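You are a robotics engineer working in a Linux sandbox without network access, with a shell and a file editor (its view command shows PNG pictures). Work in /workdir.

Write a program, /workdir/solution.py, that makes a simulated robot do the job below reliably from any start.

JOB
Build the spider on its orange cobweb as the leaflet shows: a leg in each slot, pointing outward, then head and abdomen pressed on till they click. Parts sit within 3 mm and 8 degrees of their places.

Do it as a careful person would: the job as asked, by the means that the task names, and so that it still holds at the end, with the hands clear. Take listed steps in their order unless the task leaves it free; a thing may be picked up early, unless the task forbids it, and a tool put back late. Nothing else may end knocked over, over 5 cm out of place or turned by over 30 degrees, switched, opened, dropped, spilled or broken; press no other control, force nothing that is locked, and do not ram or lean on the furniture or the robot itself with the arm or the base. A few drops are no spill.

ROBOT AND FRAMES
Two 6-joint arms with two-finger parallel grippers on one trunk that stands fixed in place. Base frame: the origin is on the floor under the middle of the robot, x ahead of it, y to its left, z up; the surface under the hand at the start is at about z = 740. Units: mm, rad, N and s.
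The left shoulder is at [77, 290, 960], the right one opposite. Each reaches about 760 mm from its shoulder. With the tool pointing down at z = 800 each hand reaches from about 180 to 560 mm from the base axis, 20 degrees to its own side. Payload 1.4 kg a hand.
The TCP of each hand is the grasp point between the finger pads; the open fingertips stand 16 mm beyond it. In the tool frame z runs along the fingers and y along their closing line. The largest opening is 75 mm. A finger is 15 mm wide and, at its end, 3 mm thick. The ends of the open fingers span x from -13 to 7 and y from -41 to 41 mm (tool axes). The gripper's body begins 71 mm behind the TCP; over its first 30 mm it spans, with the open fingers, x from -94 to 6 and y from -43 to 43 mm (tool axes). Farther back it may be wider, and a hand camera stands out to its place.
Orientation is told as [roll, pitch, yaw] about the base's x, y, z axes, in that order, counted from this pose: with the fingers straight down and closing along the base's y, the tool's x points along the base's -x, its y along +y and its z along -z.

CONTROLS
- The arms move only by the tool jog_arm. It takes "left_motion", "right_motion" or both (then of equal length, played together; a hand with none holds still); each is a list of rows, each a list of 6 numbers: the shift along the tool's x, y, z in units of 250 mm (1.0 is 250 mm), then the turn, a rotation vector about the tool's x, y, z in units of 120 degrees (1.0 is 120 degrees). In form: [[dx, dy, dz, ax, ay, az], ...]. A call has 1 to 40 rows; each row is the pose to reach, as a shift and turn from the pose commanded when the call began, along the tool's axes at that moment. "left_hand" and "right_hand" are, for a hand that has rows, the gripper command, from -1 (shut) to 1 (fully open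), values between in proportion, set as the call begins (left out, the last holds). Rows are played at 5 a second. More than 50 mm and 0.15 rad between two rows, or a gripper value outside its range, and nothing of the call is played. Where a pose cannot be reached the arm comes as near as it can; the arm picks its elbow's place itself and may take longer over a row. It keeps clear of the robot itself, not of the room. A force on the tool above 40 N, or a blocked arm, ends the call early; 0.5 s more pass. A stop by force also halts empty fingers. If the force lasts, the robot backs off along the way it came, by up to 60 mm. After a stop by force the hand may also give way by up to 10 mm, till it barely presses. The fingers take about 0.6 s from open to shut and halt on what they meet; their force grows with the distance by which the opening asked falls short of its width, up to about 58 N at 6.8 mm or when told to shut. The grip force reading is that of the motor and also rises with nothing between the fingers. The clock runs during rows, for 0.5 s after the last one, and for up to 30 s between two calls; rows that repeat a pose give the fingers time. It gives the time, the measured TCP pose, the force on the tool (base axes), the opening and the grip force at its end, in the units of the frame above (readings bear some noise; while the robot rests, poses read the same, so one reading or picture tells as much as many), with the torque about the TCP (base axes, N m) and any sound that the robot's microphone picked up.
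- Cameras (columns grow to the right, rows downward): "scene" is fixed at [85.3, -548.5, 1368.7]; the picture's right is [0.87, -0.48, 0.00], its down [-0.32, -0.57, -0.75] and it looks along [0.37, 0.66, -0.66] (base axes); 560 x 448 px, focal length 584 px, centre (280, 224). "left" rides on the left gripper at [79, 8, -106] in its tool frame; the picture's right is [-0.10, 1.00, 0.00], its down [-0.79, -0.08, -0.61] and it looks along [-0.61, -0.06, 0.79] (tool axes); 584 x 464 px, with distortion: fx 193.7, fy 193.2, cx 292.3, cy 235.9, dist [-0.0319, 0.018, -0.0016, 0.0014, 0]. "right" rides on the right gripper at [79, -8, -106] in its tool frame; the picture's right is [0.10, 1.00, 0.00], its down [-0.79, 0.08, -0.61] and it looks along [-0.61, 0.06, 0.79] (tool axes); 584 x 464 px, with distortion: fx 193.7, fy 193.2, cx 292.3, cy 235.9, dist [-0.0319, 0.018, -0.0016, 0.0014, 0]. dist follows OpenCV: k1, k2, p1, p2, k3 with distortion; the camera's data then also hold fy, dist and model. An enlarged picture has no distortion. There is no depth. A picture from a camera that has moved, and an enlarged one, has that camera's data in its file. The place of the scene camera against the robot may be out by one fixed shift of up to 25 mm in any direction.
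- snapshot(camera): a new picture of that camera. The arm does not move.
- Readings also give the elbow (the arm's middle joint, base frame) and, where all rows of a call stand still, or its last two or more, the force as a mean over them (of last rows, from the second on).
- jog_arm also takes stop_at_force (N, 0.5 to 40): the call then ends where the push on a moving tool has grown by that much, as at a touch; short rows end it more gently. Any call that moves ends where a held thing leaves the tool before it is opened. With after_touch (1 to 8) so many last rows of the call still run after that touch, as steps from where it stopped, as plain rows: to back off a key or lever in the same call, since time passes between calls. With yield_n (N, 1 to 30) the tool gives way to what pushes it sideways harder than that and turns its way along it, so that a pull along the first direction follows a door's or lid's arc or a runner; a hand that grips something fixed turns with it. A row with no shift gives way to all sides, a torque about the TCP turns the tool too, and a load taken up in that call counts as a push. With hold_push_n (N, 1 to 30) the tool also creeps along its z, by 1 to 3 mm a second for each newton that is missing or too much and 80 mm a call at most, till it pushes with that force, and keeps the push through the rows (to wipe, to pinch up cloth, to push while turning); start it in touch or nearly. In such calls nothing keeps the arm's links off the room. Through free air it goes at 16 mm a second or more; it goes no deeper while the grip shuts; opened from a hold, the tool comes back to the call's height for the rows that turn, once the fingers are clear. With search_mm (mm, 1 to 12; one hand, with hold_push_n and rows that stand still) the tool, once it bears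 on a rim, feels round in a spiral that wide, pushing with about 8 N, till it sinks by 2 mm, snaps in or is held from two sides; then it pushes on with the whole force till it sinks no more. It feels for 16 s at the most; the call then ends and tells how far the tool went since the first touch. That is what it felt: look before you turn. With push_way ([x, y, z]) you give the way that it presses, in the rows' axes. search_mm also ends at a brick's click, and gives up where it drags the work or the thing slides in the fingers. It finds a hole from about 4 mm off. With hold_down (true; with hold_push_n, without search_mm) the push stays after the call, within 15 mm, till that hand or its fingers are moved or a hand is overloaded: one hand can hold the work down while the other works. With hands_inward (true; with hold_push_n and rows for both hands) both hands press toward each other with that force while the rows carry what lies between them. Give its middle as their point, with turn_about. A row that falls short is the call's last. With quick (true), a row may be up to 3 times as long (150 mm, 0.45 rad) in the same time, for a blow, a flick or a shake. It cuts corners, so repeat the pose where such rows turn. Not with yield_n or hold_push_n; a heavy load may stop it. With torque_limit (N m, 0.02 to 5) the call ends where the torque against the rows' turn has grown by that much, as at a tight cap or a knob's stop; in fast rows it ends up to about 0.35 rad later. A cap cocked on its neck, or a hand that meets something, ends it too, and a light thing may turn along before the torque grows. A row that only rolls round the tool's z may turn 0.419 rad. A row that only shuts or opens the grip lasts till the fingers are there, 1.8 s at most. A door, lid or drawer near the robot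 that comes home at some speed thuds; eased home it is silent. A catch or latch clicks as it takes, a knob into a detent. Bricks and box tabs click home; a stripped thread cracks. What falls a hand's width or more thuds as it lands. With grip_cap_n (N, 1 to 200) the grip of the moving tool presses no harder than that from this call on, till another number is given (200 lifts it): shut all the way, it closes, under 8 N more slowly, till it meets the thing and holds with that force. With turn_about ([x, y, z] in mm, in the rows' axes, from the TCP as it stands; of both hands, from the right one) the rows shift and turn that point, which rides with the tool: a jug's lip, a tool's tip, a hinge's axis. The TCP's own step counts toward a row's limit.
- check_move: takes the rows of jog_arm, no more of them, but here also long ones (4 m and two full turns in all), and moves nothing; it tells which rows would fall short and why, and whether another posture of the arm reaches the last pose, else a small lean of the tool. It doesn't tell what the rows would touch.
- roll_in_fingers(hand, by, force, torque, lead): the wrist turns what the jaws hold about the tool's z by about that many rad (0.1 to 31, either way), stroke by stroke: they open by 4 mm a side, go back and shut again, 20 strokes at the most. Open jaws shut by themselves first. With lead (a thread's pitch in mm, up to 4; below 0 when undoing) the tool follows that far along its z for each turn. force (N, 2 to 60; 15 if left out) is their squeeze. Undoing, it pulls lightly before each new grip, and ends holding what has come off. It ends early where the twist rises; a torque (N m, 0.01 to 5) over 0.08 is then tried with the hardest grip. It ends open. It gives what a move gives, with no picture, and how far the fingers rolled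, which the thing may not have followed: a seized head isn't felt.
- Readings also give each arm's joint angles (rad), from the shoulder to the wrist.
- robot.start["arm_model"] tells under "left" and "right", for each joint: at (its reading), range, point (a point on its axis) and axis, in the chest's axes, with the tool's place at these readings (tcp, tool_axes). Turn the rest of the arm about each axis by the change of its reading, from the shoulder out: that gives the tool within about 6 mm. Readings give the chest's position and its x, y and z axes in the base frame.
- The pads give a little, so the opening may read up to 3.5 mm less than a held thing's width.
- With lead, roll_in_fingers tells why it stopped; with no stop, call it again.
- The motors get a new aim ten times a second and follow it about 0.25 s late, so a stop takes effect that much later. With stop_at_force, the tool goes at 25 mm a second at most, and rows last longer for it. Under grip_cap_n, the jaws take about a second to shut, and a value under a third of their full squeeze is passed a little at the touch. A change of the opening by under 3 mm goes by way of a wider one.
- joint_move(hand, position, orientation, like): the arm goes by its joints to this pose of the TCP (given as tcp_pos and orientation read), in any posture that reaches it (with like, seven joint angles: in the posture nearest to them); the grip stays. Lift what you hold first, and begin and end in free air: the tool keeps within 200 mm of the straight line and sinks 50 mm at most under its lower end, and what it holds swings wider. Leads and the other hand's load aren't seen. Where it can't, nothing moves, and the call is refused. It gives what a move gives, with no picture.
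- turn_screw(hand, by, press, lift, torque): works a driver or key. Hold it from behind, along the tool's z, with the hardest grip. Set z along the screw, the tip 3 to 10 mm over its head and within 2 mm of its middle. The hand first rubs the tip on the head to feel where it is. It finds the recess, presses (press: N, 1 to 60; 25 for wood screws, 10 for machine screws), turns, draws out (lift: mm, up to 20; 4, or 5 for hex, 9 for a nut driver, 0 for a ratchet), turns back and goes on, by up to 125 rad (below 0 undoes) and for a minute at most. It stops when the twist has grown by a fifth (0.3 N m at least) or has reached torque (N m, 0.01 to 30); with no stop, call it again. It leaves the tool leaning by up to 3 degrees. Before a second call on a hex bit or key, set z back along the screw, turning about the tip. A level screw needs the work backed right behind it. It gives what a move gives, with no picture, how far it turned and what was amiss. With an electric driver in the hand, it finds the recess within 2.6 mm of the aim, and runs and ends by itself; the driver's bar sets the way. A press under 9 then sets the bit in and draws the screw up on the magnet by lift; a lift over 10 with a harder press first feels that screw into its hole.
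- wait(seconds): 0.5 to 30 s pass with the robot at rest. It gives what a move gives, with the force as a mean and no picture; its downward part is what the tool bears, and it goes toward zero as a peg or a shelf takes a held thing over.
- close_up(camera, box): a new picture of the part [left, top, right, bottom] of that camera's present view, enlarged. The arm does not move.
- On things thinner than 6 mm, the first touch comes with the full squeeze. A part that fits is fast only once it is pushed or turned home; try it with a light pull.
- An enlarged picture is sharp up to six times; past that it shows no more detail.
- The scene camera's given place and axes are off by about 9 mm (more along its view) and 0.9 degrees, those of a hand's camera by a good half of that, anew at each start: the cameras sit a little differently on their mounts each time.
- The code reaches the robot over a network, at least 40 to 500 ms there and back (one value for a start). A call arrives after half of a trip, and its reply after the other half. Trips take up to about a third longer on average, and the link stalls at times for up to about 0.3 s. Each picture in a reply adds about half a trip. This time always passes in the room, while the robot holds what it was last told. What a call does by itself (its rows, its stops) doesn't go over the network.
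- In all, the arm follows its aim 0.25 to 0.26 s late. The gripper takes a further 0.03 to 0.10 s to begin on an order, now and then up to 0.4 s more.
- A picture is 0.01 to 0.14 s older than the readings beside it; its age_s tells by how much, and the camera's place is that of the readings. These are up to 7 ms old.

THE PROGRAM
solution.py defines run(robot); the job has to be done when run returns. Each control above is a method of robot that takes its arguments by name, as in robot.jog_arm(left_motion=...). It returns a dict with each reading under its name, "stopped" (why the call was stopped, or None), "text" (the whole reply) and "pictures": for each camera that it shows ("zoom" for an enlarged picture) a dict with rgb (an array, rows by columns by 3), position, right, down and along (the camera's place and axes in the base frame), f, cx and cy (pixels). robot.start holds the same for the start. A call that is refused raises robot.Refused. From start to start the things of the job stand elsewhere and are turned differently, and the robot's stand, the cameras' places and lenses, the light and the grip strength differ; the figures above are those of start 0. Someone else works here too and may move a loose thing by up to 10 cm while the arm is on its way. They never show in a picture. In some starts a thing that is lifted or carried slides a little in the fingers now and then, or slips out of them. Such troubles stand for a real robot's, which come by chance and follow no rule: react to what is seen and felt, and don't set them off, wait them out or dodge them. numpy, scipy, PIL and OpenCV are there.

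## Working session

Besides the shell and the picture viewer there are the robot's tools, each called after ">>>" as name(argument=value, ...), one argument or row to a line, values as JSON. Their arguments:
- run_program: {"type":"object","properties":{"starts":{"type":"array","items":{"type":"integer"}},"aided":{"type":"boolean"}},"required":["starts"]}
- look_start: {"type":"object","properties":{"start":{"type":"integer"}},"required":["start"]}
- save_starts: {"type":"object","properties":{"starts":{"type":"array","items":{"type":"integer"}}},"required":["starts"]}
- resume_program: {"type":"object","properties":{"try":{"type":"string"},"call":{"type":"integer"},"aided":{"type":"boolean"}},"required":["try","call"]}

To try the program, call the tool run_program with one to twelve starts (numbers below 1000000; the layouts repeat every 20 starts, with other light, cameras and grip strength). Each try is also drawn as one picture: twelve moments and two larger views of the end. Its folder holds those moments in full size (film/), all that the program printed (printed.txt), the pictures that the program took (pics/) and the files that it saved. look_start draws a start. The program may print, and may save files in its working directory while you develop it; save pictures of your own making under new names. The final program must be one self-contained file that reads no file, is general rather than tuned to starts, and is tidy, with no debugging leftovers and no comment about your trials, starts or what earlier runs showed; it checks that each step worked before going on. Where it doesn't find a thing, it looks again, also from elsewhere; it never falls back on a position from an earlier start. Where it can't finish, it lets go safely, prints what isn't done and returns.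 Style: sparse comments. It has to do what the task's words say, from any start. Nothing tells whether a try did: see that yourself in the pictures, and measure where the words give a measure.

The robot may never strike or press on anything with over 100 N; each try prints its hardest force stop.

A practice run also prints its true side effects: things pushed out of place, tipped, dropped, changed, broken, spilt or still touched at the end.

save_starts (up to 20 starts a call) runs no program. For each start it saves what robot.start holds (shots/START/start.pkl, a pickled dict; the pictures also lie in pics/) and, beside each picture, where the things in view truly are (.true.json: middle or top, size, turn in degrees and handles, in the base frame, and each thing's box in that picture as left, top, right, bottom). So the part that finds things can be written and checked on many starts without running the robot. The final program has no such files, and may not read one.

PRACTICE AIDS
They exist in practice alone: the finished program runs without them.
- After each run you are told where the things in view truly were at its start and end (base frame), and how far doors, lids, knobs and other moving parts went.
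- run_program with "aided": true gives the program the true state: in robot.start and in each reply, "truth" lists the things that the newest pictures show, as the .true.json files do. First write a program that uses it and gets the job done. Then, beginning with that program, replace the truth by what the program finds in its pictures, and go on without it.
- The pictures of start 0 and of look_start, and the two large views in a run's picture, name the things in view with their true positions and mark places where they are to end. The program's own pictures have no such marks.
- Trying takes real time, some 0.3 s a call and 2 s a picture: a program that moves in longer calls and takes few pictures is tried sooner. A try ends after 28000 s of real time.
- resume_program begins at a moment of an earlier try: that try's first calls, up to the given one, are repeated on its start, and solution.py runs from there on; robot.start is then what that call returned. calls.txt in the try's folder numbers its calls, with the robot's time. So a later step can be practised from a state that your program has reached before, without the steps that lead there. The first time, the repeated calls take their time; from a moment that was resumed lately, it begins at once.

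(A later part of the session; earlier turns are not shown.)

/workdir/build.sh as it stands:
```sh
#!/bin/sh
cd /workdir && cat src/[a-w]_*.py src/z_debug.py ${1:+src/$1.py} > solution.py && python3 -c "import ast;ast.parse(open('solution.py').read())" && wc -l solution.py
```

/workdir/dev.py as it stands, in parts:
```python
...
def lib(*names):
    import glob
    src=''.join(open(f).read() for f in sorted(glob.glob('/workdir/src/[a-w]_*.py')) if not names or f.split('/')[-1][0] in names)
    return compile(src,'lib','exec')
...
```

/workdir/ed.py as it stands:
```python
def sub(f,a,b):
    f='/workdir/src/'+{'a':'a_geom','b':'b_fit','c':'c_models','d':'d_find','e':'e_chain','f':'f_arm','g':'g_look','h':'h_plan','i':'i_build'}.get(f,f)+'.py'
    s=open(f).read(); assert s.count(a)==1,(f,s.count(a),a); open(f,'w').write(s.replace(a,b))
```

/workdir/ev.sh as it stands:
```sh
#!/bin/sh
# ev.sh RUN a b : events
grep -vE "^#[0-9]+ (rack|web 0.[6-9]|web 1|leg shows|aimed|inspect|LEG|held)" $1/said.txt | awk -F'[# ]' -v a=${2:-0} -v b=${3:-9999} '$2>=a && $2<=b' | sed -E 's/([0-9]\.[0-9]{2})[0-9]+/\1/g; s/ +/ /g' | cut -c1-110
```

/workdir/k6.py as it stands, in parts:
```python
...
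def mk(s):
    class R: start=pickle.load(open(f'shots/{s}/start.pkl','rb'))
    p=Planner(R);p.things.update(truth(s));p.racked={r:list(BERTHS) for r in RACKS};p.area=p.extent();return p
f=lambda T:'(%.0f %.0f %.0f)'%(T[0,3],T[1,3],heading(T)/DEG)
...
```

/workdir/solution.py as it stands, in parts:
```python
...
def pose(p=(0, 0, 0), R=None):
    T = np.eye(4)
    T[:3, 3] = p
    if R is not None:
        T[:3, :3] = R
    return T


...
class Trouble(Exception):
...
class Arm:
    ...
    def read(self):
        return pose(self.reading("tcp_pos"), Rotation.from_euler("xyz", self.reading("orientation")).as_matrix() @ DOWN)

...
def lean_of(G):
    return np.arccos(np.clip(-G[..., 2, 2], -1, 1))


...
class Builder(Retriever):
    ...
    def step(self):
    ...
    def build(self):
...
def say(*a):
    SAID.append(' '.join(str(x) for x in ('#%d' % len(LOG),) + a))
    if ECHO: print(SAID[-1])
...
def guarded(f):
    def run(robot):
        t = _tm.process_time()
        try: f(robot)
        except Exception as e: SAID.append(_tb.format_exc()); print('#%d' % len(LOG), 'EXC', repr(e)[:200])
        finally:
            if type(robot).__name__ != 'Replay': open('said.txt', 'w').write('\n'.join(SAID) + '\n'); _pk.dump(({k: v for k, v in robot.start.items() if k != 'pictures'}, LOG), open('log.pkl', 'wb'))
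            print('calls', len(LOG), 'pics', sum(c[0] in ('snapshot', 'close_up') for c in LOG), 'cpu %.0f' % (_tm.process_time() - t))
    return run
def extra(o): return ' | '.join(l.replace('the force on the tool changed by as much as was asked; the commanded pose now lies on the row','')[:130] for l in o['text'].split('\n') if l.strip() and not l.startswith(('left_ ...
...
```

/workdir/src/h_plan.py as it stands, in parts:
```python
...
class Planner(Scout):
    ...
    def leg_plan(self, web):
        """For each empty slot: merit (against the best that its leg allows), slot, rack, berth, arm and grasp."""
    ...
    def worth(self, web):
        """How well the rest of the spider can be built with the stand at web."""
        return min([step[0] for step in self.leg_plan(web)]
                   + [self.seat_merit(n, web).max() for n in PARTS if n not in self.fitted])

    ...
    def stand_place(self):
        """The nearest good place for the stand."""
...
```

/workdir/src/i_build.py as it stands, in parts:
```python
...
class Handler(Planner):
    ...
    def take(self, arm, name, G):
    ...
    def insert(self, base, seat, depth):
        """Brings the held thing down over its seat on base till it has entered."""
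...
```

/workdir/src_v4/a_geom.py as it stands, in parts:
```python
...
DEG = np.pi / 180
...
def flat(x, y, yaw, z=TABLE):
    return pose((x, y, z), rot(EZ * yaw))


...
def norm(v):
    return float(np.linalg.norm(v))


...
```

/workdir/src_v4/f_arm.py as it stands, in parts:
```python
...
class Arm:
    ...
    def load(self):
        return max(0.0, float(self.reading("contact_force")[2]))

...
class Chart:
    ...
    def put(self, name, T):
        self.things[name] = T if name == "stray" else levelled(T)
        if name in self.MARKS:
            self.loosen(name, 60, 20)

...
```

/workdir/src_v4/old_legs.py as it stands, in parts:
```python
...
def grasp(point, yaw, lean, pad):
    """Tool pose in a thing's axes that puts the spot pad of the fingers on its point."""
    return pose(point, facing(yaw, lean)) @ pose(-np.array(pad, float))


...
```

```bash
cd /workdir && cat > /tmp/e.py <<'EOF'
import sys; sys.path.insert(0,'/workdir')
from ed import sub
sub('h','''        """For each empty slot: merit (against the best that its leg allows), slot, rack, berth, arm and grasp."""''','''        """For each empty slot: merit, slot, rack, berth, arm and grasp."""''')
sub('h','''        M = np.minimum(put[:, :, None], take[:, None]) / np.clip(take.max((0, 2)), 0.1, 1)[:, None]
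        M = M.transpose(1, 2, 0, 3)
''','''        # The racks stay where they are, so a leg's grasps count against the best that it allows.
        take /= np.clip(take.max((0, 2)), 0.1, 1)[:, None]
        M = np.minimum(put[:, :, None], take[:, None]).transpose(1, 2, 0, 3)
''')
EOF
python3 /tmp/e.py && ./build.sh x4 && cat > w18.py <<'EOF'
from k6 import *
p=mk(13);d=pickle.load(open('s53.pkl','rb'));p.things.update(d['things']);p.area=d['area']
for a,o in zip(p.arms,d['off']):a.offsets=o
p.things['web']=flat(551.6,-12.4,-94.2*DEG);t=time.time()
g=p.stand_place();print(f(g),p.worth(g),[(round(float(s[0]),2),s[1],s[3],s[4].name) for s in p.leg_plan(g)],time.time()-t)
EOF
python3 w18.py
```

```text
2104 solution.py
(452 -12 -94) 0.8064961824514081 [(1.0, 0, -63.0, 'right'), (0.96, 1, -21.0, 'right'), (0.9, 2, -63.0, 'left'), (0.92, 3, 21.0, 'left'), (1.0, 4, 63.0, 'left'), (0.81, 5, -21.0, 'left'), (0.95, 6, 63.0, 'right'), (1.0, 7, 21.0, 'right')] 4.230092525482178
```

```bash
cd /workdir && cat > /tmp/e.py <<'EOF'
import sys; sys.path.insert(0,'/workdir')
from ed import sub
sub('i','''        except Trouble as trouble:
            print("Setback:", trouble)
            say('TROUBLE', trouble)
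            self.setbacks += trouble.weight
''','''        except Exception as trouble:
            print("Setback:", trouble)
            say('TROUBLE', trouble, '' if isinstance(trouble, Trouble) else _tb.format_exc())
            self.setbacks += 4 if isinstance(trouble, Lost) else 1
''')
sub('f','''class Trouble(Exception):
    weight = 1


class Lost(Trouble):
    weight = 4
''','''class Trouble(Exception):
    """A step did not go as it should."""


class Lost(Trouble):
    """A thing was not found, even after looking from everywhere."""
''')
sub('i','        merit, slot, rack, y, arm, G = min(self.leg_plan(self.things["web"]), key=lambda step: step[1])\n        say(\'LEG\', arm.name, y, slot, \'%.2f %.0f\' % (merit, lean_of(G) / DEG))',
 '        _, slot, rack, y, arm, G = min(self.leg_plan(self.things["web"]), key=lambda step: step[1])\n        say(\'LEG\', arm.name, y, slot, \'%.2f %.0f\' % (_, lean_of(G) / DEG))')
EOF
python3 /tmp/e.py && cat > final.py <<'EOF'
import glob,re,ast,builtins
head='''"""Builds the spider on its cobweb stand: eight legs into their slots, then head and abdomen till they click.

The hand cameras find the kit, and outline models fitted to enlarged pictures give each pose. Every sighting of the
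stand or a rack also corrects the arms' joint readings. The job runs as a loop of checked steps: after a setback the
hands are lifted clear, whatever went astray is looked for again, and the work goes on from there.
"""

'''
tail='''

def run(robot):
    builder = Builder(robot)
    builder.build()
    undone = builder.undone()
    print("Not done: " + ", ".join(undone) if undone else "The spider is built.")
'''
src=''.join(open(f).read() for f in sorted(glob.glob('/workdir/src/[a-w]_*.py')))
src='\n'.join(l for l in src.split('\n') if not l.strip().startswith('say('))
src=head+src.strip('\n')+'\n'+tail
src=re.sub(r'\n{2,}(# -{20})',r'\n\n\n\1',src)
src=re.sub(r'\n{4,}','\n\n\n',src)
tree=ast.parse(src)
open('/workdir/solution.py','w').write(src)
loads={n.id for n in ast.walk(tree) if isinstance(n,ast.Name) and isinstance(n.ctx,ast.Load)}|{n.attr for n in ast.walk(tree) if isinstance(n,ast.Attribute) and isinstance(n.ctx,ast.Load)}
defs={n.name for n in ast.walk(tree) if isinstance(n,(ast.FunctionDef,ast.ClassDef))}|{n.id for n in ast.walk(tree) if isinstance(n,ast.Name) and isinstance(n.ctx,ast.Store)}|{n.attr for n in ast.walk(tree) if isinstance(n,ast.Attribute) and isinstance(n.ctx,ast.Store)}|{(a.asname or a.name) for n in ast.walk(tree) if isinstance(n,(ast.Import,ast.ImportFrom)) for a in n.names}
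args={a.arg for a in ast.walk(tree) if isinstance(a,ast.arg)}|{n.name for n in ast.walk(tree) if isinstance(n,ast.ExceptHandler)}
print('never read:',sorted(defs-loads))
print('undefined:',sorted({n.id for n in ast.walk(tree) if isinstance(n,ast.Name)}-defs-args-set(dir(builtins))))
for f in ast.walk(tree):
    if isinstance(f,ast.FunctionDef):
        st={n.id for n in ast.walk(f) if isinstance(n,ast.Name) and isinstance(n.ctx,ast.Store)}|{a.arg for a in f.args.args}
        un=st-{n.id for n in ast.walk(f) if isinstance(n,ast.Name) and isinstance(n.ctx,ast.Load)}-{'_','self'}
        if un: print('unused in',f.name,un)
L=src.split('\n');print(len(L),'lines; over 120:',sum(len(l)>120 for l in L),'max',max(map(len,L)))
EOF
python3 final.py; ./build.sh x4; rm -rf src_v5; cp -r src src_v5
```

```text
never read: ['_', 'layer', 'run']
undefined: []
unused in fit {'uv'}
unused in box_edges {'i'}
unused in scan {'layer'}
unused in response {'scale'}
2057 lines; over 120: 10 max 145
2104 solution.py
```

>>> run_program(
  starts=[53,58,59,60,61,62,63,64,65,66,67,68],
)

```text
start 53: the program ran to its end; ended at 487 s after 269 calls; force stops 0; side effects: none; picture: runs/029_start53/film.png
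truly, at the start (base frame, mm): cobweb stand middle [481.0, -24.0, 760.0], turned -97.0 degrees; spider leg middle [438.0, 154.0, 772.0], turned 90.0 degrees; spider leg middle [480.0, 154.0, 772.0], turned 90.0 degrees; spider leg middle [522.0, 154.0, 772.0], turned 90.0 degrees; spider leg middle [564.0, 154.0, 772.0], turned 90.0 degrees; spider leg middle [438.0, -190.0, 772.0], turned -90.0 degrees; spider leg middle [480.0, -190.0, 772.0], turned -90.0 degrees; spider leg middle [522.0, -190.0, 772.0], turned -90.0 degrees; spider leg middle [564.0, -190.0, 772.0], turned -90.0 degrees; spider head middle [316.0, 47.0, 753.0], turned 72.0 degrees; spider abdomen middle [366.0, -187.0, 761.0], turned -110.0 degrees; pelvis middle [366.0, -458.0, 753.0], turned -80.0 degrees; ribcage middle [371.0, -358.0, 765.0], turned -98.0 degrees; grinning skull middle [452.0, -428.0, 773.0], turned -105.0 degrees; backbone middle [451.0, -338.0, 758.0], turned -70.0 degrees; graveyard plinth middle [501.0, -593.0, 771.0], turned -90.0 degrees
truly, at the end (base frame, mm): cobweb stand middle [439.0, -5.0, 760.0], turned -96.0 degrees; spider leg middle [394.0, -36.0, 776.0], turned -145.0 degrees; spider leg middle [417.0, -55.0, 776.0], turned -114.0 degrees; spider leg middle [482.0, 29.0, 776.0], turned 38.0 degrees; spider leg middle [458.0, 47.0, 776.0], turned 69.0 degrees; spider leg middle [402.0, 35.0, 776.0], turned 133.0 degrees; spider leg middle [428.0, 49.0, 776.0], turned 101.0 degrees; spider leg middle [475.0, -47.0, 776.0], turned -50.0 degrees; spider leg middle [447.0, -59.0, 776.0], turned -82.0 degrees; spider head middle [439.0, -5.0, 785.0], turned -96.0 degrees; spider abdomen middle [506.0, -12.0, 777.0], turned -96.0 degrees; ribcage middle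 [371.0, -358.0, 765.0], turned -98.0 degrees; pelvis middle [366.0, -458.0, 753.0], turned -80.0 degrees; grinning skull middle [452.0, -428.0, 773.0], turned -105.0 degrees; backbone middle [451.0, -338.0, 758.0], turned -70.0 degrees; leg bone middle [564.0, -369.0, 767.0], turned 180.0 degrees
[]
calls 269 pics 86 cpu 32

start 58: the program ran to its end; ended at 455 s after 253 calls; force stops 0; side effects: none; picture: runs/029_start58/film.png
truly, at the start (base frame, mm): cobweb stand middle [444.0, 23.0, 760.0], turned -101.0 degrees; spider leg middle [338.0, 204.0, 772.0], turned 90.0 degrees; spider leg middle [380.0, 204.0, 772.0], turned 90.0 degrees; spider leg middle [422.0, 204.0, 772.0], turned 90.0 degrees; spider leg middle [464.0, 204.0, 772.0], turned 90.0 degrees; spider leg middle [338.0, -140.0, 772.0], turned -90.0 degrees; spider leg middle [380.0, -140.0, 772.0], turned -90.0 degrees; spider leg middle [422.0, -140.0, 772.0], turned -90.0 degrees; spider leg middle [464.0, -140.0, 772.0], turned -90.0 degrees; spider head middle [257.0, -135.0, 753.0], turned 89.0 degrees; spider abdomen middle [276.0, -4.0, 761.0], turned -135.0 degrees; pelvis middle [266.0, -408.0, 753.0], turned -80.0 degrees; grinning skull middle [352.0, -378.0, 773.0], turned -105.0 degrees; ribcage middle [271.0, -308.0, 765.0], turned -98.0 degrees; graveyard plinth middle [401.0, -543.0, 771.0], turned -90.0 degrees; backbone middle [351.0, -288.0, 758.0], turned -70.0 degrees
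truly, at the end (base frame, mm): cobweb stand middle [443.0, 23.0, 760.0], turned -101.0 degrees; spider leg middle [436.0, 77.0, 776.0], turned 97.0 degrees; spider leg middle [416.0, -26.0, 776.0], turned -119.0 degrees; spider leg middle [395.0, -4.0, 776.0], turned -151.0 degrees; spider leg middle [489.0, 53.0, 776.0], turned 34.0 degrees; spider leg middle [446.0, -32.0, 776.0], turned -87.0 degrees; spider leg middle [467.0, 72.0, 776.0], turned 65.0 degrees; spider leg middle [474.0, -23.0, 776.0], turned -55.0 degrees; spider leg middle [409.0, 65.0, 776.0], turned 129.0 degrees; spider head middle [443.0, 23.0, 785.0], turned -101.0 degrees; spider abdomen middle [509.0, 9.0, 777.0], turned -101.0 degrees; ribcage middle [271.0, -308.0, 765.0], turned -98.0 degrees; pelvis middle [266.0, -408.0, 753.0], turned -80.0 degrees; grinning skull middle [352.0, -378.0, 773.0], turned -105.0 degrees; backbone middle [351.0, -288.0, 758.0], turned -70.0 degrees; leg bone middle [464.0, -319.0, 767.0], turned 180.0 degrees
[]
calls 253 pics 83 cpu 28

start 59: the program ran to its end; ended at 515 s after 276 calls; force stops 0; side effects: none; picture: runs/029_start59/film.png
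truly, at the start (base frame, mm): cobweb stand middle [453.0, 34.0, 760.0], turned -93.0 degrees; spider leg middle [388.0, 204.0, 772.0], turned 90.0 degrees; spider leg middle [430.0, 204.0, 772.0], turned 90.0 degrees; spider leg middle [472.0, 204.0, 772.0], turned 90.0 degrees; spider leg middle [514.0, 204.0, 772.0], turned 90.0 degrees; spider leg middle [388.0, -140.0, 772.0], turned -90.0 degrees; spider leg middle [430.0, -140.0, 772.0], turned -90.0 degrees; spider leg middle [472.0, -140.0, 772.0], turned -90.0 degrees; spider leg middle [514.0, -140.0, 772.0], turned -90.0 degrees; spider head middle [259.0, 57.0, 753.0], turned -28.0 degrees; spider abdomen middle [319.0, -181.0, 761.0], turned -54.0 degrees; pelvis middle [316.0, -408.0, 753.0], turned -80.0 degrees; grinning skull middle [402.0, -378.0, 773.0], turned -105.0 degrees; ribcage middle [321.0, -308.0, 765.0], turned -98.0 degrees; graveyard plinth middle [451.0, -543.0, 771.0], turned -90.0 degrees; backbone middle [401.0, -288.0, 758.0], turned -70.0 degrees
truly, at the end (base frame, mm): cobweb stand middle [448.0, 47.0, 760.0], turned -79.0 degrees; spider leg middle [442.0, -7.0, 776.0], turned -96.0 degrees; spider leg middle [414.0, 5.0, 776.0], turned -128.0 degrees; spider leg middle [479.0, 92.0, 776.0], turned 55.0 degrees; spider leg middle [451.0, 102.0, 776.0], turned 87.0 degrees; spider leg middle [494.0, 18.0, 776.0], turned -33.0 degrees; spider leg middle [471.0, -2.0, 776.0], turned -66.0 degrees; spider leg middle [400.0, 74.0, 776.0], turned 151.0 degrees; spider leg middle [422.0, 95.0, 776.0], turned 119.0 degrees; spider head middle [448.0, 47.0, 786.0], turned -78.0 degrees; spider abdomen middle [514.0, 60.0, 777.0], turned -78.0 degrees; pelvis middle [316.0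, -408.0, 753.0], turned -80.0 degrees; ribcage middle [321.0, -308.0, 765.0], turned -98.0 degrees; grinning skull middle [402.0, -378.0, 773.0], turned -105.0 degrees; backbone middle [401.0, -288.0, 758.0], turned -70.0 degrees; leg bone middle [514.0, -319.0, 767.0], turned 180.0 degrees
Setback: the web is not where it was
[]
calls 276 pics 91 cpu 33

start 60: the program ran to its end; ended at 520 s after 268 calls; force stops 0; side effects: none; picture: runs/029_start60/film.png
truly, at the start (base frame, mm): cobweb stand middle [388.0, -3.0, 760.0], turned -93.0 degrees; spider leg middle [338.0, 154.0, 772.0], turned 90.0 degrees; spider leg middle [380.0, 154.0, 772.0], turned 90.0 degrees; spider leg middle [422.0, 154.0, 772.0], turned 90.0 degrees; spider leg middle [464.0, 154.0, 772.0], turned 90.0 degrees; spider leg middle [338.0, -190.0, 772.0], turned -90.0 degrees; spider leg middle [380.0, -190.0, 772.0], turned -90.0 degrees; spider leg middle [422.0, -190.0, 772.0], turned -90.0 degrees; spider leg middle [464.0, -190.0, 772.0], turned -90.0 degrees; spider head middle [263.0, 145.0, 753.0], turned 0.0 degrees; spider abdomen middle [223.0, -85.0, 761.0], turned 91.0 degrees; backbone middle [351.0, -338.0, 758.0], turned -70.0 degrees; ribcage middle [271.0, -358.0, 765.0], turned -98.0 degrees; leg bone middle [464.0, -331.0, 767.0], turned 180.0 degrees; leg bone middle [464.0, -369.0, 767.0], turned 180.0 degrees; grinning skull middle [352.0, -428.0, 773.0], turned -105.0 degrees
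truly, at the end (base frame, mm): cobweb stand middle [389.0, -1.0, 760.0], turned -94.0 degrees; spider leg middle [406.0, 51.0, 776.0], turned 73.0 degrees; spider leg middle [369.0, -52.0, 776.0], turned -112.0 degrees; spider leg middle [431.0, 35.0, 776.0], turned 40.0 degrees; spider leg middle [346.0, -34.0, 776.0], turned -143.0 degrees; spider leg middle [376.0, 52.0, 776.0], turned 104.0 degrees; spider leg middle [350.0, 37.0, 776.0], turned 136.0 degrees; spider leg middle [400.0, -55.0, 776.0], turned -79.0 degrees; spider leg middle [426.0, -42.0, 776.0], turned -48.0 degrees; spider head middle [390.0, -1.0, 785.0], turned -94.0 degrees; spider abdomen middle [456.0, -5.0, 777.0], turned -92.0 degrees; ribcage middle [271.0, -358.0, 765.0], turned -98.0 degrees; grinning skull middle [352.0, -428.0, 773.0], turned -105.0 degrees; pelvis middle [266.0, -458.0, 753.0], turned -80.0 degrees; backbone middle [351.0, -338.0, 758.0], turned -70.0 degrees; leg bone middle [464.0, -369.0, 767.0], turned 180.0 degrees
[]
calls 268 pics 89 cpu 34

start 61: the program ran to its end; ended at 593 s after 284 calls; force stops 0; side effects: none; picture: runs/029_start61/film.png
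truly, at the start (base frame, mm): cobweb stand middle [449.0, -23.0, 760.0], turned -85.0 degrees; spider leg middle [388.0, 154.0, 772.0], turned 90.0 degrees; spider leg middle [430.0, 154.0, 772.0], turned 90.0 degrees; spider leg middle [472.0, 154.0, 772.0], turned 90.0 degrees; spider leg middle [514.0, 154.0, 772.0], turned 90.0 degrees; spider leg middle [388.0, -190.0, 772.0], turned -90.0 degrees; spider leg middle [430.0, -190.0, 772.0], turned -90.0 degrees; spider leg middle [472.0, -190.0, 772.0], turned -90.0 degrees; spider leg middle [514.0, -190.0, 772.0], turned -90.0 degrees; spider head middle [603.0, 5.0, 753.0], turned 117.0 degrees; spider abdomen middle [282.0, -8.0, 761.0], turned 138.0 degrees; pelvis middle [316.0, -458.0, 753.0], turned -80.0 degrees; ribcage middle [321.0, -358.0, 765.0], turned -98.0 degrees; grinning skull middle [402.0, -428.0, 773.0], turned -105.0 degrees; backbone middle [401.0, -338.0, 758.0], turned -70.0 degrees; graveyard plinth middle [451.0, -593.0, 771.0], turned -90.0 degrees
truly, at the end (base frame, mm): cobweb stand middle [437.0, -20.0, 760.0], turned -87.0 degrees; spider leg middle [447.0, 34.0, 776.0], turned 79.0 degrees; spider leg middle [397.0, -58.0, 776.0], turned -137.0 degrees; spider leg middle [474.0, 20.0, 776.0], turned 47.0 degrees; spider leg middle [423.0, -73.0, 776.0], turned -104.0 degrees; spider leg middle [393.0, 13.0, 776.0], turned 143.0 degrees; spider leg middle [417.0, 31.0, 776.0], turned 111.0 degrees; spider leg middle [453.0, -73.0, 776.0], turned -72.0 degrees; spider leg middle [478.0, -56.0, 776.0], turned -41.0 degrees; spider head middle [437.0, -20.0, 785.0], turned -87.0 degrees; spider abdomen middle [504.0, -16.0, 777.0], turned -86.0 degrees; ribcage middle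 [321.0, -358.0, 765.0], turned -98.0 degrees; pelvis middle [316.0, -458.0, 753.0], turned -80.0 degrees; grinning skull middle [402.0, -428.0, 773.0], turned -105.0 degrees; backbone middle [401.0, -338.0, 758.0], turned -70.0 degrees; leg bone middle [514.0, -369.0, 767.0], turned 180.0 degrees
Setback: the head stands otherwise than charted
[]
calls 284 pics 94 cpu 38

start 62: the program ran to its end; ended at 537 s after 284 calls; force stops 0; side effects: none; picture: runs/029_start62/film.png
truly, at the start (base frame, mm): cobweb stand middle [380.0, -22.0, 760.0], turned -92.0 degrees; spider leg middle [338.0, 154.0, 772.0], turned 90.0 degrees; spider leg middle [380.0, 154.0, 772.0], turned 90.0 degrees; spider leg middle [422.0, 154.0, 772.0], turned 90.0 degrees; spider leg middle [464.0, 154.0, 772.0], turned 90.0 degrees; spider leg middle [338.0, -190.0, 772.0], turned -90.0 degrees; spider leg middle [380.0, -190.0, 772.0], turned -90.0 degrees; spider leg middle [422.0, -190.0, 772.0], turned -90.0 degrees; spider leg middle [464.0, -190.0, 772.0], turned -90.0 degrees; spider head middle [217.0, -222.0, 753.0], turned 11.0 degrees; spider abdomen middle [552.0, -10.0, 761.0], turned 122.0 degrees; grinning skull middle [352.0, -428.0, 773.0], turned -105.0 degrees; pelvis middle [266.0, -458.0, 753.0], turned -80.0 degrees; graveyard plinth middle [401.0, -593.0, 771.0], turned -90.0 degrees; arm bone middle [465.0, -445.0, 768.0], turned 180.0 degrees; ribcage middle [271.0, -358.0, 765.0], turned -98.0 degrees
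truly, at the end (base frame, mm): cobweb stand middle [382.0, -20.0, 760.0], turned -92.0 degrees; spider leg middle [423.0, 17.0, 776.0], turned 43.0 degrees; spider leg middle [396.0, 33.0, 776.0], turned 75.0 degrees; spider leg middle [363.0, -72.0, 776.0], turned -110.0 degrees; spider leg middle [339.0, -54.0, 776.0], turned -141.0 degrees; spider leg middle [341.0, 17.0, 776.0], turned 138.0 degrees; spider leg middle [367.0, 33.0, 776.0], turned 106.0 degrees; spider leg middle [393.0, -74.0, 776.0], turned -78.0 degrees; spider leg middle [421.0, -59.0, 776.0], turned -46.0 degrees; spider head middle [382.0, -20.0, 785.0], turned -89.0 degrees; spider abdomen middle [449.0, -22.0, 777.0], turned -92.0 degrees; ribcage middle [271.0, -358.0, 765.0], turned -98.0 degrees; grinning skull middle [352.0, -428.0, 773.0], turned -105.0 degrees; pelvis middle [266.0, -458.0, 753.0], turned -80.0 degrees; backbone middle [351.0, -338.0, 758.0], turned -70.0 degrees; leg bone middle [464.0, -369.0, 767.0], turned 180.0 degrees
[]
calls 284 pics 99 cpu 45

start 63: the program ran to its end; ended at 470 s after 261 calls; force stops 0; side effects: none; picture: runs/029_start63/film.png
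truly, at the start (base frame, mm): cobweb stand middle [519.0, -20.0, 760.0], turned 89.0 degrees; spider leg middle [388.0, 154.0, 772.0], turned 90.0 degrees; spider leg middle [430.0, 154.0, 772.0], turned 90.0 degrees; spider leg middle [472.0, 154.0, 772.0], turned 90.0 degrees; spider leg middle [514.0, 154.0, 772.0], turned 90.0 degrees; spider leg middle [388.0, -190.0, 772.0], turned -90.0 degrees; spider leg middle [430.0, -190.0, 772.0], turned -90.0 degrees; spider leg middle [472.0, -190.0, 772.0], turned -90.0 degrees; spider leg middle [514.0, -190.0, 772.0], turned -90.0 degrees; spider head middle [306.0, 127.0, 753.0], turned -130.0 degrees; spider abdomen middle [312.0, -52.0, 761.0], turned -46.0 degrees; backbone middle [401.0, -338.0, 758.0], turned -70.0 degrees; ribcage middle [321.0, -358.0, 765.0], turned -98.0 degrees; leg bone middle [514.0, -331.0, 767.0], turned 180.0 degrees; leg bone middle [514.0, -369.0, 767.0], turned 180.0 degrees; grinning skull middle [402.0, -428.0, 773.0], turned -105.0 degrees
truly, at the end (base frame, mm): cobweb stand middle [487.0, -16.0, 760.0], turned 89.0 degrees; spider leg middle [529.0, 19.0, 776.0], turned 39.0 degrees; spider leg middle [474.0, 37.0, 776.0], turned 104.0 degrees; spider leg middle [504.0, 36.0, 776.0], turned 71.0 degrees; spider leg middle [447.0, -53.0, 776.0], turned -137.0 degrees; spider leg middle [472.0, -69.0, 776.0], turned -105.0 degrees; spider leg middle [503.0, -68.0, 776.0], turned -73.0 degrees; spider leg middle [528.0, -52.0, 776.0], turned -42.0 degrees; spider leg middle [448.0, 23.0, 776.0], turned 135.0 degrees; spider head middle [487.0, -16.0, 785.0], turned 90.0 degrees; spider abdomen middle [420.0, -15.0, 777.0], turned 90.0 degrees; ribcage middle [321.0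, -358.0, 765.0], turned -98.0 degrees; pelvis middle [316.0, -458.0, 753.0], turned -80.0 degrees; grinning skull middle [402.0, -428.0, 773.0], turned -105.0 degrees; backbone middle [401.0, -338.0, 758.0], turned -70.0 degrees; leg bone middle [514.0, -369.0, 767.0], turned 180.0 degrees
[]
calls 261 pics 84 cpu 32

start 64: the program ran to its end; ended at 591 s after 286 calls; force stops 0; side effects: none; picture: runs/029_start64/film.png
truly, at the start (base frame, mm): cobweb stand middle [519.0, -22.0, 760.0], turned -86.0 degrees; spider leg middle [438.0, 154.0, 772.0], turned 90.0 degrees; spider leg middle [480.0, 154.0, 772.0], turned 90.0 degrees; spider leg middle [522.0, 154.0, 772.0], turned 90.0 degrees; spider leg middle [564.0, 154.0, 772.0], turned 90.0 degrees; spider leg middle [438.0, -190.0, 772.0], turned -90.0 degrees; spider leg middle [480.0, -190.0, 772.0], turned -90.0 degrees; spider leg middle [522.0, -190.0, 772.0], turned -90.0 degrees; spider leg middle [564.0, -190.0, 772.0], turned -90.0 degrees; spider head middle [373.0, 24.0, 753.0], turned -95.0 degrees; spider abdomen middle [352.0, -88.0, 761.0], turned -47.0 degrees; ribcage middle [371.0, -358.0, 765.0], turned -98.0 degrees; backbone middle [451.0, -338.0, 758.0], turned -70.0 degrees; leg bone middle [564.0, -331.0, 767.0], turned 180.0 degrees; grinning skull middle [452.0, -428.0, 773.0], turned -105.0 degrees; leg bone middle [564.0, -369.0, 767.0], turned 180.0 degrees
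truly, at the end (base frame, mm): cobweb stand middle [450.0, -4.0, 760.0], turned -86.0 degrees; spider leg middle [487.0, 37.0, 776.0], turned 48.0 degrees; spider leg middle [411.0, -42.0, 776.0], turned -135.0 degrees; spider leg middle [437.0, -58.0, 776.0], turned -103.0 degrees; spider leg middle [459.0, 50.0, 776.0], turned 80.0 degrees; spider leg middle [406.0, 28.0, 776.0], turned 144.0 degrees; spider leg middle [430.0, 47.0, 776.0], turned 112.0 degrees; spider leg middle [467.0, -57.0, 776.0], turned -72.0 degrees; spider leg middle [492.0, -39.0, 776.0], turned -40.0 degrees; spider head middle [450.0, -4.0, 785.0], turned -86.0 degrees; spider abdomen middle [517.0, 0.0, 777.0], turned -86.0 degrees; ribcage middle [371.0, -358.0, 765.0], turned -98.0 degrees; pelvis middle [366.0, -458.0, 753.0], turned -80.0 degrees; grinning skull middle [452.0, -428.0, 773.0], turned -105.0 degrees; backbone middle [451.0, -338.0, 758.0], turned -70.0 degrees; leg bone middle [564.0, -369.0, 767.0], turned 180.0 degrees
[]
calls 286 pics 89 cpu 39

start 65: the program ran to its end; ended at 480 s after 252 calls; force stops 0; side effects: none; picture: runs/029_start65/film.png
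truly, at the start (base frame, mm): cobweb stand middle [423.0, 80.0, 760.0], turned 87.0 degrees; spider leg middle [388.0, 254.0, 772.0], turned 90.0 degrees; spider leg middle [430.0, 254.0, 772.0], turned 90.0 degrees; spider leg middle [472.0, 254.0, 772.0], turned 90.0 degrees; spider leg middle [514.0, 254.0, 772.0], turned 90.0 degrees; spider leg middle [388.0, -90.0, 772.0], turned -90.0 degrees; spider leg middle [430.0, -90.0, 772.0], turned -90.0 degrees; spider leg middle [472.0, -90.0, 772.0], turned -90.0 degrees; spider leg middle [514.0, -90.0, 772.0], turned -90.0 degrees; spider head middle [293.0, 250.0, 753.0], turned -29.0 degrees; spider abdomen middle [301.0, -103.0, 761.0], turned -32.0 degrees; ribcage middle [321.0, -258.0, 765.0], turned -98.0 degrees; backbone middle [401.0, -238.0, 758.0], turned -70.0 degrees; leg bone middle [514.0, -231.0, 767.0], turned 180.0 degrees; grinning skull middle [402.0, -328.0, 773.0], turned -105.0 degrees; leg bone middle [514.0, -269.0, 767.0], turned 180.0 degrees
truly, at the end (base frame, mm): cobweb stand middle [340.0, 65.0, 760.0], turned 72.0 degrees; spider leg middle [343.0, 120.0, 776.0], turned 86.0 degrees; spider leg middle [391.0, 85.0, 776.0], turned 22.0 degrees; spider leg middle [290.0, 40.0, 776.0], turned -154.0 degrees; spider leg middle [339.0, 10.0, 776.0], turned -91.0 degrees; spider leg middle [311.0, 18.0, 776.0], turned -121.0 degrees; spider leg middle [372.0, 109.0, 776.0], turned 54.0 degrees; spider leg middle [368.0, 18.0, 776.0], turned -58.0 degrees; spider leg middle [314.0, 113.0, 776.0], turned 118.0 degrees; spider head middle [340.0, 65.0, 785.0], turned 72.0 degrees; spider abdomen middle [276.0, 85.0, 777.0], turned 72.0 degrees; pelvis middle [316.0, -358.0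, 753.0], turned -80.0 degrees; ribcage middle [321.0, -258.0, 765.0], turned -98.0 degrees; grinning skull middle [402.0, -328.0, 773.0], turned -105.0 degrees; backbone middle [401.0, -238.0, 758.0], turned -70.0 degrees; graveyard plinth middle [451.0, -493.0, 771.0], turned -90.0 degrees
[]
calls 252 pics 84 cpu 39

start 66: the program ran to its end; ended at 502 s after 264 calls; force stops 0; side effects: none; picture: runs/029_start66/film.png
truly, at the start (base frame, mm): cobweb stand middle [502.0, -20.0, 760.0], turned -87.0 degrees; spider leg middle [438.0, 154.0, 772.0], turned 90.0 degrees; spider leg middle [480.0, 154.0, 772.0], turned 90.0 degrees; spider leg middle [522.0, 154.0, 772.0], turned 90.0 degrees; spider leg middle [564.0, 154.0, 772.0], turned 90.0 degrees; spider leg middle [438.0, -190.0, 772.0], turned -90.0 degrees; spider leg middle [480.0, -190.0, 772.0], turned -90.0 degrees; spider leg middle [522.0, -190.0, 772.0], turned -90.0 degrees; spider leg middle [564.0, -190.0, 772.0], turned -90.0 degrees; spider head middle [336.0, -21.0, 753.0], turned -61.0 degrees; spider abdomen middle [357.0, 156.0, 761.0], turned -131.0 degrees; pelvis middle [366.0, -458.0, 753.0], turned -80.0 degrees; ribcage middle [371.0, -358.0, 765.0], turned -98.0 degrees; grinning skull middle [452.0, -428.0, 773.0], turned -105.0 degrees; backbone middle [451.0, -338.0, 758.0], turned -70.0 degrees; graveyard plinth middle [501.0, -593.0, 771.0], turned -90.0 degrees
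truly, at the end (base frame, mm): cobweb stand middle [432.0, -2.0, 760.0], turned -87.0 degrees; spider leg middle [469.0, 38.0, 776.0], turned 47.0 degrees; spider leg middle [392.0, -40.0, 776.0], turned -136.0 degrees; spider leg middle [419.0, -55.0, 776.0], turned -104.0 degrees; spider leg middle [443.0, 52.0, 776.0], turned 79.0 degrees; spider leg middle [388.0, 31.0, 776.0], turned 143.0 degrees; spider leg middle [413.0, 49.0, 776.0], turned 111.0 degrees; spider leg middle [474.0, -38.0, 776.0], turned -41.0 degrees; spider leg middle [448.0, -54.0, 776.0], turned -73.0 degrees; spider head middle [432.0, -2.0, 785.0], turned -87.0 degrees; spider abdomen middle [499.0, 2.0, 777.0], turned -87.0 degrees; ribcage middle [371.0, -358.0, 765.0], turned -98.0 degrees; pelvis middle [366.0, -458.0, 753.0], turned -80.0 degrees; grinning skull middle [452.0, -428.0, 773.0], turned -105.0 degrees; backbone middle [451.0, -338.0, 758.0], turned -70.0 degrees; leg bone middle [564.0, -369.0, 767.0], turned 180.0 degrees
[]
calls 264 pics 86 cpu 37

start 67: the program ran to its end; ended at 516 s after 252 calls; force stops 0; side effects: none; picture: runs/029_start67/film.png
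truly, at the start (base frame, mm): cobweb stand middle [525.0, -34.0, 760.0], turned 91.0 degrees; spider leg middle [438.0, 154.0, 772.0], turned 90.0 degrees; spider leg middle [480.0, 154.0, 772.0], turned 90.0 degrees; spider leg middle [522.0, 154.0, 772.0], turned 90.0 degrees; spider leg middle [564.0, 154.0, 772.0], turned 90.0 degrees; spider leg middle [438.0, -190.0, 772.0], turned -90.0 degrees; spider leg middle [480.0, -190.0, 772.0], turned -90.0 degrees; spider leg middle [522.0, -190.0, 772.0], turned -90.0 degrees; spider leg middle [564.0, -190.0, 772.0], turned -90.0 degrees; spider head middle [315.0, 35.0, 753.0], turned 124.0 degrees; spider abdomen middle [329.0, -79.0, 761.0], turned -38.0 degrees; ribcage middle [371.0, -358.0, 765.0], turned -98.0 degrees; backbone middle [451.0, -338.0, 758.0], turned -70.0 degrees; grinning skull middle [452.0, -428.0, 773.0], turned -105.0 degrees; leg bone middle [564.0, -331.0, 767.0], turned 180.0 degrees; pelvis middle [366.0, -458.0, 753.0], turned -80.0 degrees
truly, at the end (base frame, mm): cobweb stand middle [456.0, -6.0, 760.0], turned 92.0 degrees; spider leg middle [472.0, 47.0, 776.0], turned 73.0 degrees; spider leg middle [497.0, 31.0, 776.0], turned 43.0 degrees; spider leg middle [445.0, -60.0, 776.0], turned -102.0 degrees; spider leg middle [418.0, -46.0, 776.0], turned -134.0 degrees; spider leg middle [441.0, 47.0, 776.0], turned 106.0 degrees; spider leg middle [499.0, -40.0, 776.0], turned -39.0 degrees; spider leg middle [416.0, 31.0, 776.0], turned 138.0 degrees; spider leg middle [475.0, -58.0, 776.0], turned -70.0 degrees; spider head middle [456.0, -6.0, 785.0], turned 92.0 degrees; spider abdomen middle [390.0, -8.0, 777.0], turned 92.0 degrees; ribcage middle [371.0, -358.0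, 765.0], turned -98.0 degrees; pelvis middle [366.0, -458.0, 753.0], turned -80.0 degrees; grinning skull middle [452.0, -428.0, 773.0], turned -105.0 degrees; backbone middle [451.0, -338.0, 758.0], turned -70.0 degrees; leg bone middle [564.0, -369.0, 767.0], turned 180.0 degrees
Setback: the head is not where it was
[]
calls 252 pics 86 cpu 37

start 68: the program ran to its end; ended at 547 s after 280 calls; force stops 0; side effects: none; picture: runs/029_start68/film.png
truly, at the start (base frame, mm): cobweb stand middle [550.0, 30.0, 760.0], turned 1.0 degrees; spider leg middle [438.0, 204.0, 772.0], turned 90.0 degrees; spider leg middle [480.0, 204.0, 772.0], turned 90.0 degrees; spider leg middle [522.0, 204.0, 772.0], turned 90.0 degrees; spider leg middle [564.0, 204.0, 772.0], turned 90.0 degrees; spider leg middle [438.0, -140.0, 772.0], turned -90.0 degrees; spider leg middle [480.0, -140.0, 772.0], turned -90.0 degrees; spider leg middle [522.0, -140.0, 772.0], turned -90.0 degrees; spider leg middle [564.0, -140.0, 772.0], turned -90.0 degrees; spider head middle [329.0, -214.0, 753.0], turned 174.0 degrees; spider abdomen middle [378.0, 30.0, 761.0], turned 116.0 degrees; pelvis middle [366.0, -408.0, 753.0], turned -80.0 degrees; ribcage middle [371.0, -308.0, 765.0], turned -98.0 degrees; grinning skull middle [452.0, -378.0, 773.0], turned -105.0 degrees; backbone middle [451.0, -288.0, 758.0], turned -70.0 degrees; graveyard plinth middle [501.0, -543.0, 771.0], turned -90.0 degrees
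truly, at the end (base frame, mm): cobweb stand middle [430.0, 16.0, 760.0], turned -89.0 degrees; spider leg middle [414.0, -37.0, 776.0], turned -106.0 degrees; spider leg middle [388.0, -21.0, 776.0], turned -139.0 degrees; spider leg middle [468.0, 55.0, 776.0], turned 46.0 degrees; spider leg middle [442.0, 69.0, 776.0], turned 77.0 degrees; spider leg middle [387.0, 50.0, 776.0], turned 141.0 degrees; spider leg middle [470.0, -22.0, 776.0], turned -42.0 degrees; spider leg middle [412.0, 67.0, 776.0], turned 109.0 degrees; spider leg middle [445.0, -37.0, 776.0], turned -74.0 degrees; spider head middle [430.0, 16.0, 785.0], turned -88.0 degrees; spider abdomen middle [497.0, 17.0, 777.0], turned -89.0 degrees; pelvis middle [366.0, -408.0, 753.0], turned -80.0 degrees; ribcage middle [371.0, -308.0, 765.0], turned -98.0 degrees; grinning skull middle [452.0, -378.0, 773.0], turned -105.0 degrees; backbone middle [451.0, -288.0, 758.0], turned -70.0 degrees; graveyard plinth middle [501.0, -543.0, 771.0], turned -90.0 degrees
Setback: the abdomen is not where it was
[]
calls 280 pics 92 cpu 72
```

```bash
cd /workdir && cat > w19.py <<'EOF'
import glob,re,sys
import numpy as np
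nums=lambda s:[float(x) for x in re.findall(r'-?\d+\.\d*(?:e-?\d+)?',s)]
for run in sorted(sum((glob.glob('runs/%s_*'%a) for a in sys.argv[1:]),[])):
    try: said=open(run+'/said.txt').read().split('\n')
    except: continue
    out=[];cur=None;legs=[]
    for l in said:
        w=l.split()
        if len(w)<2: continue
        if w[1] in('LEG','PART','CARRY'): cur=dict(k=w[0],what=w[1] if w[1]=='LEG' else w[2],d=[],ih=[],ev=[],sh=1);legs.append(cur)
        if cur is None: continue
        if w[1]=='DOWN': cur['d'].append(round(nums(l)[2],1))
        if w[1]=='in': cur['ih'].append((nums(l)[0],round(float(np.linalg.norm(nums(l)[1:4])),1),round(float(np.linalg.norm(nums(l)[4:7])),1)))
        if w[1]=='TROUBLE': cur['ev'].append(' '.join(w[2:])[:40])
        if w[1]=='CHECK': cur['sh']=nums(l)[0];cur['chk']=np.round(nums(l)[1:],1)
    for c in legs:
        leg=c['what']=='LEG'
        odd=len(c['d'])>1 or c['ev'] or c['sh']<0.45 or any(s<0.6 or m>(1.2 if leg else 2.8) or a>4 for s,m,a in c['ih']) or (leg and c['d'] and abs(c['d'][-1])>1.8)
        if odd: print(run[5:8],run[14:],c['k'],c['what'],c['d'],c['ih'],c['ev'],c['sh'] if c['sh']<1 else '')
EOF
python3 w19.py 028 029
```

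```text
028 43 #139 LEG [-2.2] [(0.69, 0.2, 0.0)] [] 
028 43 #182 LEG [9.7, -0.7] [(0.94, 0.6, 0.1)] [] 
028 43 #237 abdomen [-0.0] [(0.74, 3.1, 0.6), (0.7, 0.6, 0.6)] [] 0.68
028 47 #77 LEG [-0.1] [(0.45, 0.6, 0.0)] [] 
028 50 #157 LEG [-2.9] [(0.97, 0.2, 0.1)] [] 
028 50 #208 head [] [] ['the head is not where it was'] 
028 50 #240 abdomen [-0.3] [(0.75, 3.2, 0.6), (0.72, 0.3, 0.1)] [] 0.68
028 51 #36 LEG [11.1, 9.4, 9.8, -2.2] [(1.0, 0.3, 0.0)] [] 
028 52 #46 LEG [-2.3] [(0.93, 0.3, 0.0)] [] 
028 52 #189 head [6.6] [(0.56, 1.1, 1.2), (0.54, 0.9, 0.1)] [] 0.56
028 53 #24 web [] [] ['the web is not where it was'] 
028 55 #248 abdomen [-0.3] [(0.6, 2.6, 0.4), (0.57, 1.2, 0.5)] [] 0.82
028 56 #247 abdomen [] [] ['the abdomen is not where it was'] 
029 58 #232 abdomen [0.0] [(0.79, 3.0, 0.3), (0.75, 0.4, 0.3)] [] 0.94
029 59 #202 head [5.9] [(0.68, 0.3, 1.2), (0.68, 1.3, 0.6)] ['the web is not where it was'] 
029 59 #246 abdomen [8.9, 0.1] [(0.8, 4.2, 0.3), (0.78, 0.7, 0.5)] [] 0.89
029 60 #116 LEG [7.6] [(0.74, 0.3, 0.0)] [] 
029 60 #157 LEG [10.6, -0.8] [(0.71, 0.4, 0.0)] [] 
029 60 #245 abdomen [0.5] [(0.65, 3.4, 1.1), (0.78, 0.3, 0.6)] [] 0.92
029 61 #214 head [] [] ['the head stands otherwise than charted'] 
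029 61 #254 abdomen [8.9, -1.1] [(0.81, 2.2, 1.1), (0.81, 0.1, 0.4)] [] 0.85
029 62 #226 head [5.8] [(0.59, 1.8, 2.2), (0.72, 0.3, 0.6)] [] 0.73
029 62 #248 abdomen [] [(0.68, 3.1, 0.5)] [] 
029 63 #237 abdomen [-0.0] [(0.71, 3.0, 0.5), (0.66, 0.4, 0.6)] [] 0.67
029 65 #158 LEG [-2.1] [(0.92, 0.1, 0.0)] [] 
029 67 #201 head [] [] ['the head is not where it was'] 
029 67 #231 abdomen [-0.1] [(0.76, 4.1, 0.7), (0.61, 1.0, 0.2)] [] 0.66
029 68 #25 abdomen [] [] ['the abdomen is not where it was'] 
029 68 #103 LEG [10.8, -1.9] [(0.81, 0.1, 0.0)] [] 
```

```bash
cd /workdir && ./ev.sh runs/029_start59 200 250; ./ev.sh runs/029_start60 116 138;  ./ev.sh runs/028_start51 36 75
```

```text
#202 PART head right 0.43 40
#205 head 0.77 115 [-3.78 6.52 1.94 0.75 0.46 0.06]
#209 in hand 0.68 71 [-0.16 0.25 0.12 -0.48 -1.03 0.31] 45.5
#211 in hand 0.68 71 [-1.28 0.14 -0.2 -0.04 0.56 0.23] 45.5
#219 DOWN [-0.93 0.88 5.86 0.08 0.46 -0.04] [-3.7 -2.9 6.9] False
#220 MORE 2.02 12.0
#221 PRESS 18 [-12.7 8.93 -2.14 1.65 3.77 0.68] [-2. -4.3 18.3] True
#225 web 0.20 37 [-14.07 9.53 4.51 0.25 1.29 1.97]
#225 TROUBLE the web is not where it was 
#230 CARRY abdomen right (314.7 -181.5 0.0 y-52.6 t0.0) (295.1 -138.8 0.0 y-132.6 t0.0) 5
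#234 abdomen 0.81 146 [-5.42 -2.31 -3.03 -0.02 -0.18 -0.49]
#238 in hand 0.80 107 [-0.02 -0.54 2.21 -0.24 -0.21 0.94] 48.7
#242 set down (293.9 -138.7 -1.3 y-132.5 t0.5) 6.8 48.7
#246 abdomen 0.84 151 [ 0.87 1.01 -2.29 0.04 -0.63 -0.88]
#246 PART abdomen left 0.95 10
#250 abdomen 0.51 92 [ 1.88 3. -0.75 0.15 -0.54 -0.3 ]
#123 INTO web 4
#126 in hand 0.74 56 [ 0.28 0.03 0.11 -0.01 0.03 -0.01] 7.1
#132 DOWN [ 0.65 0.17 7.61 -0.18 0. 0.14] [-0.6 -0.1 3.1] False
#133 MORE -1.63 10.6
#44 INTO web 0
#47 in hand 1.00 79 [ 0.25 0.01 0.13 -0. -0. 0.01] 6.8
#53 DOWN [-1.32 0.18 11.05 -0.17 0.27 -0.26] [1.8 3.6 6.7] False
#60 DOWN [-0.29 -0.77 9.41 -0.04 0.08 0.35] [-2.5 -2.6 7. ] False
#64 DOWN [-1.62 -1.19 9.75 -0.19 0.32 0.03] [1.6 1.5 5.8] False
#68 DOWN [ 1.07 -0.02 -2.25 0.25 -0.01 -0.18] [1.5 2.4 6.6] False
```

```bash
cd /workdir && sed -e 's/^WANTED = .*/WANTED = lambda rng: [("head", 0), ("abdomen", 0)]/' src/x8.py > src/x10.py && ./build.sh x10
```

```text
2128 solution.py
```

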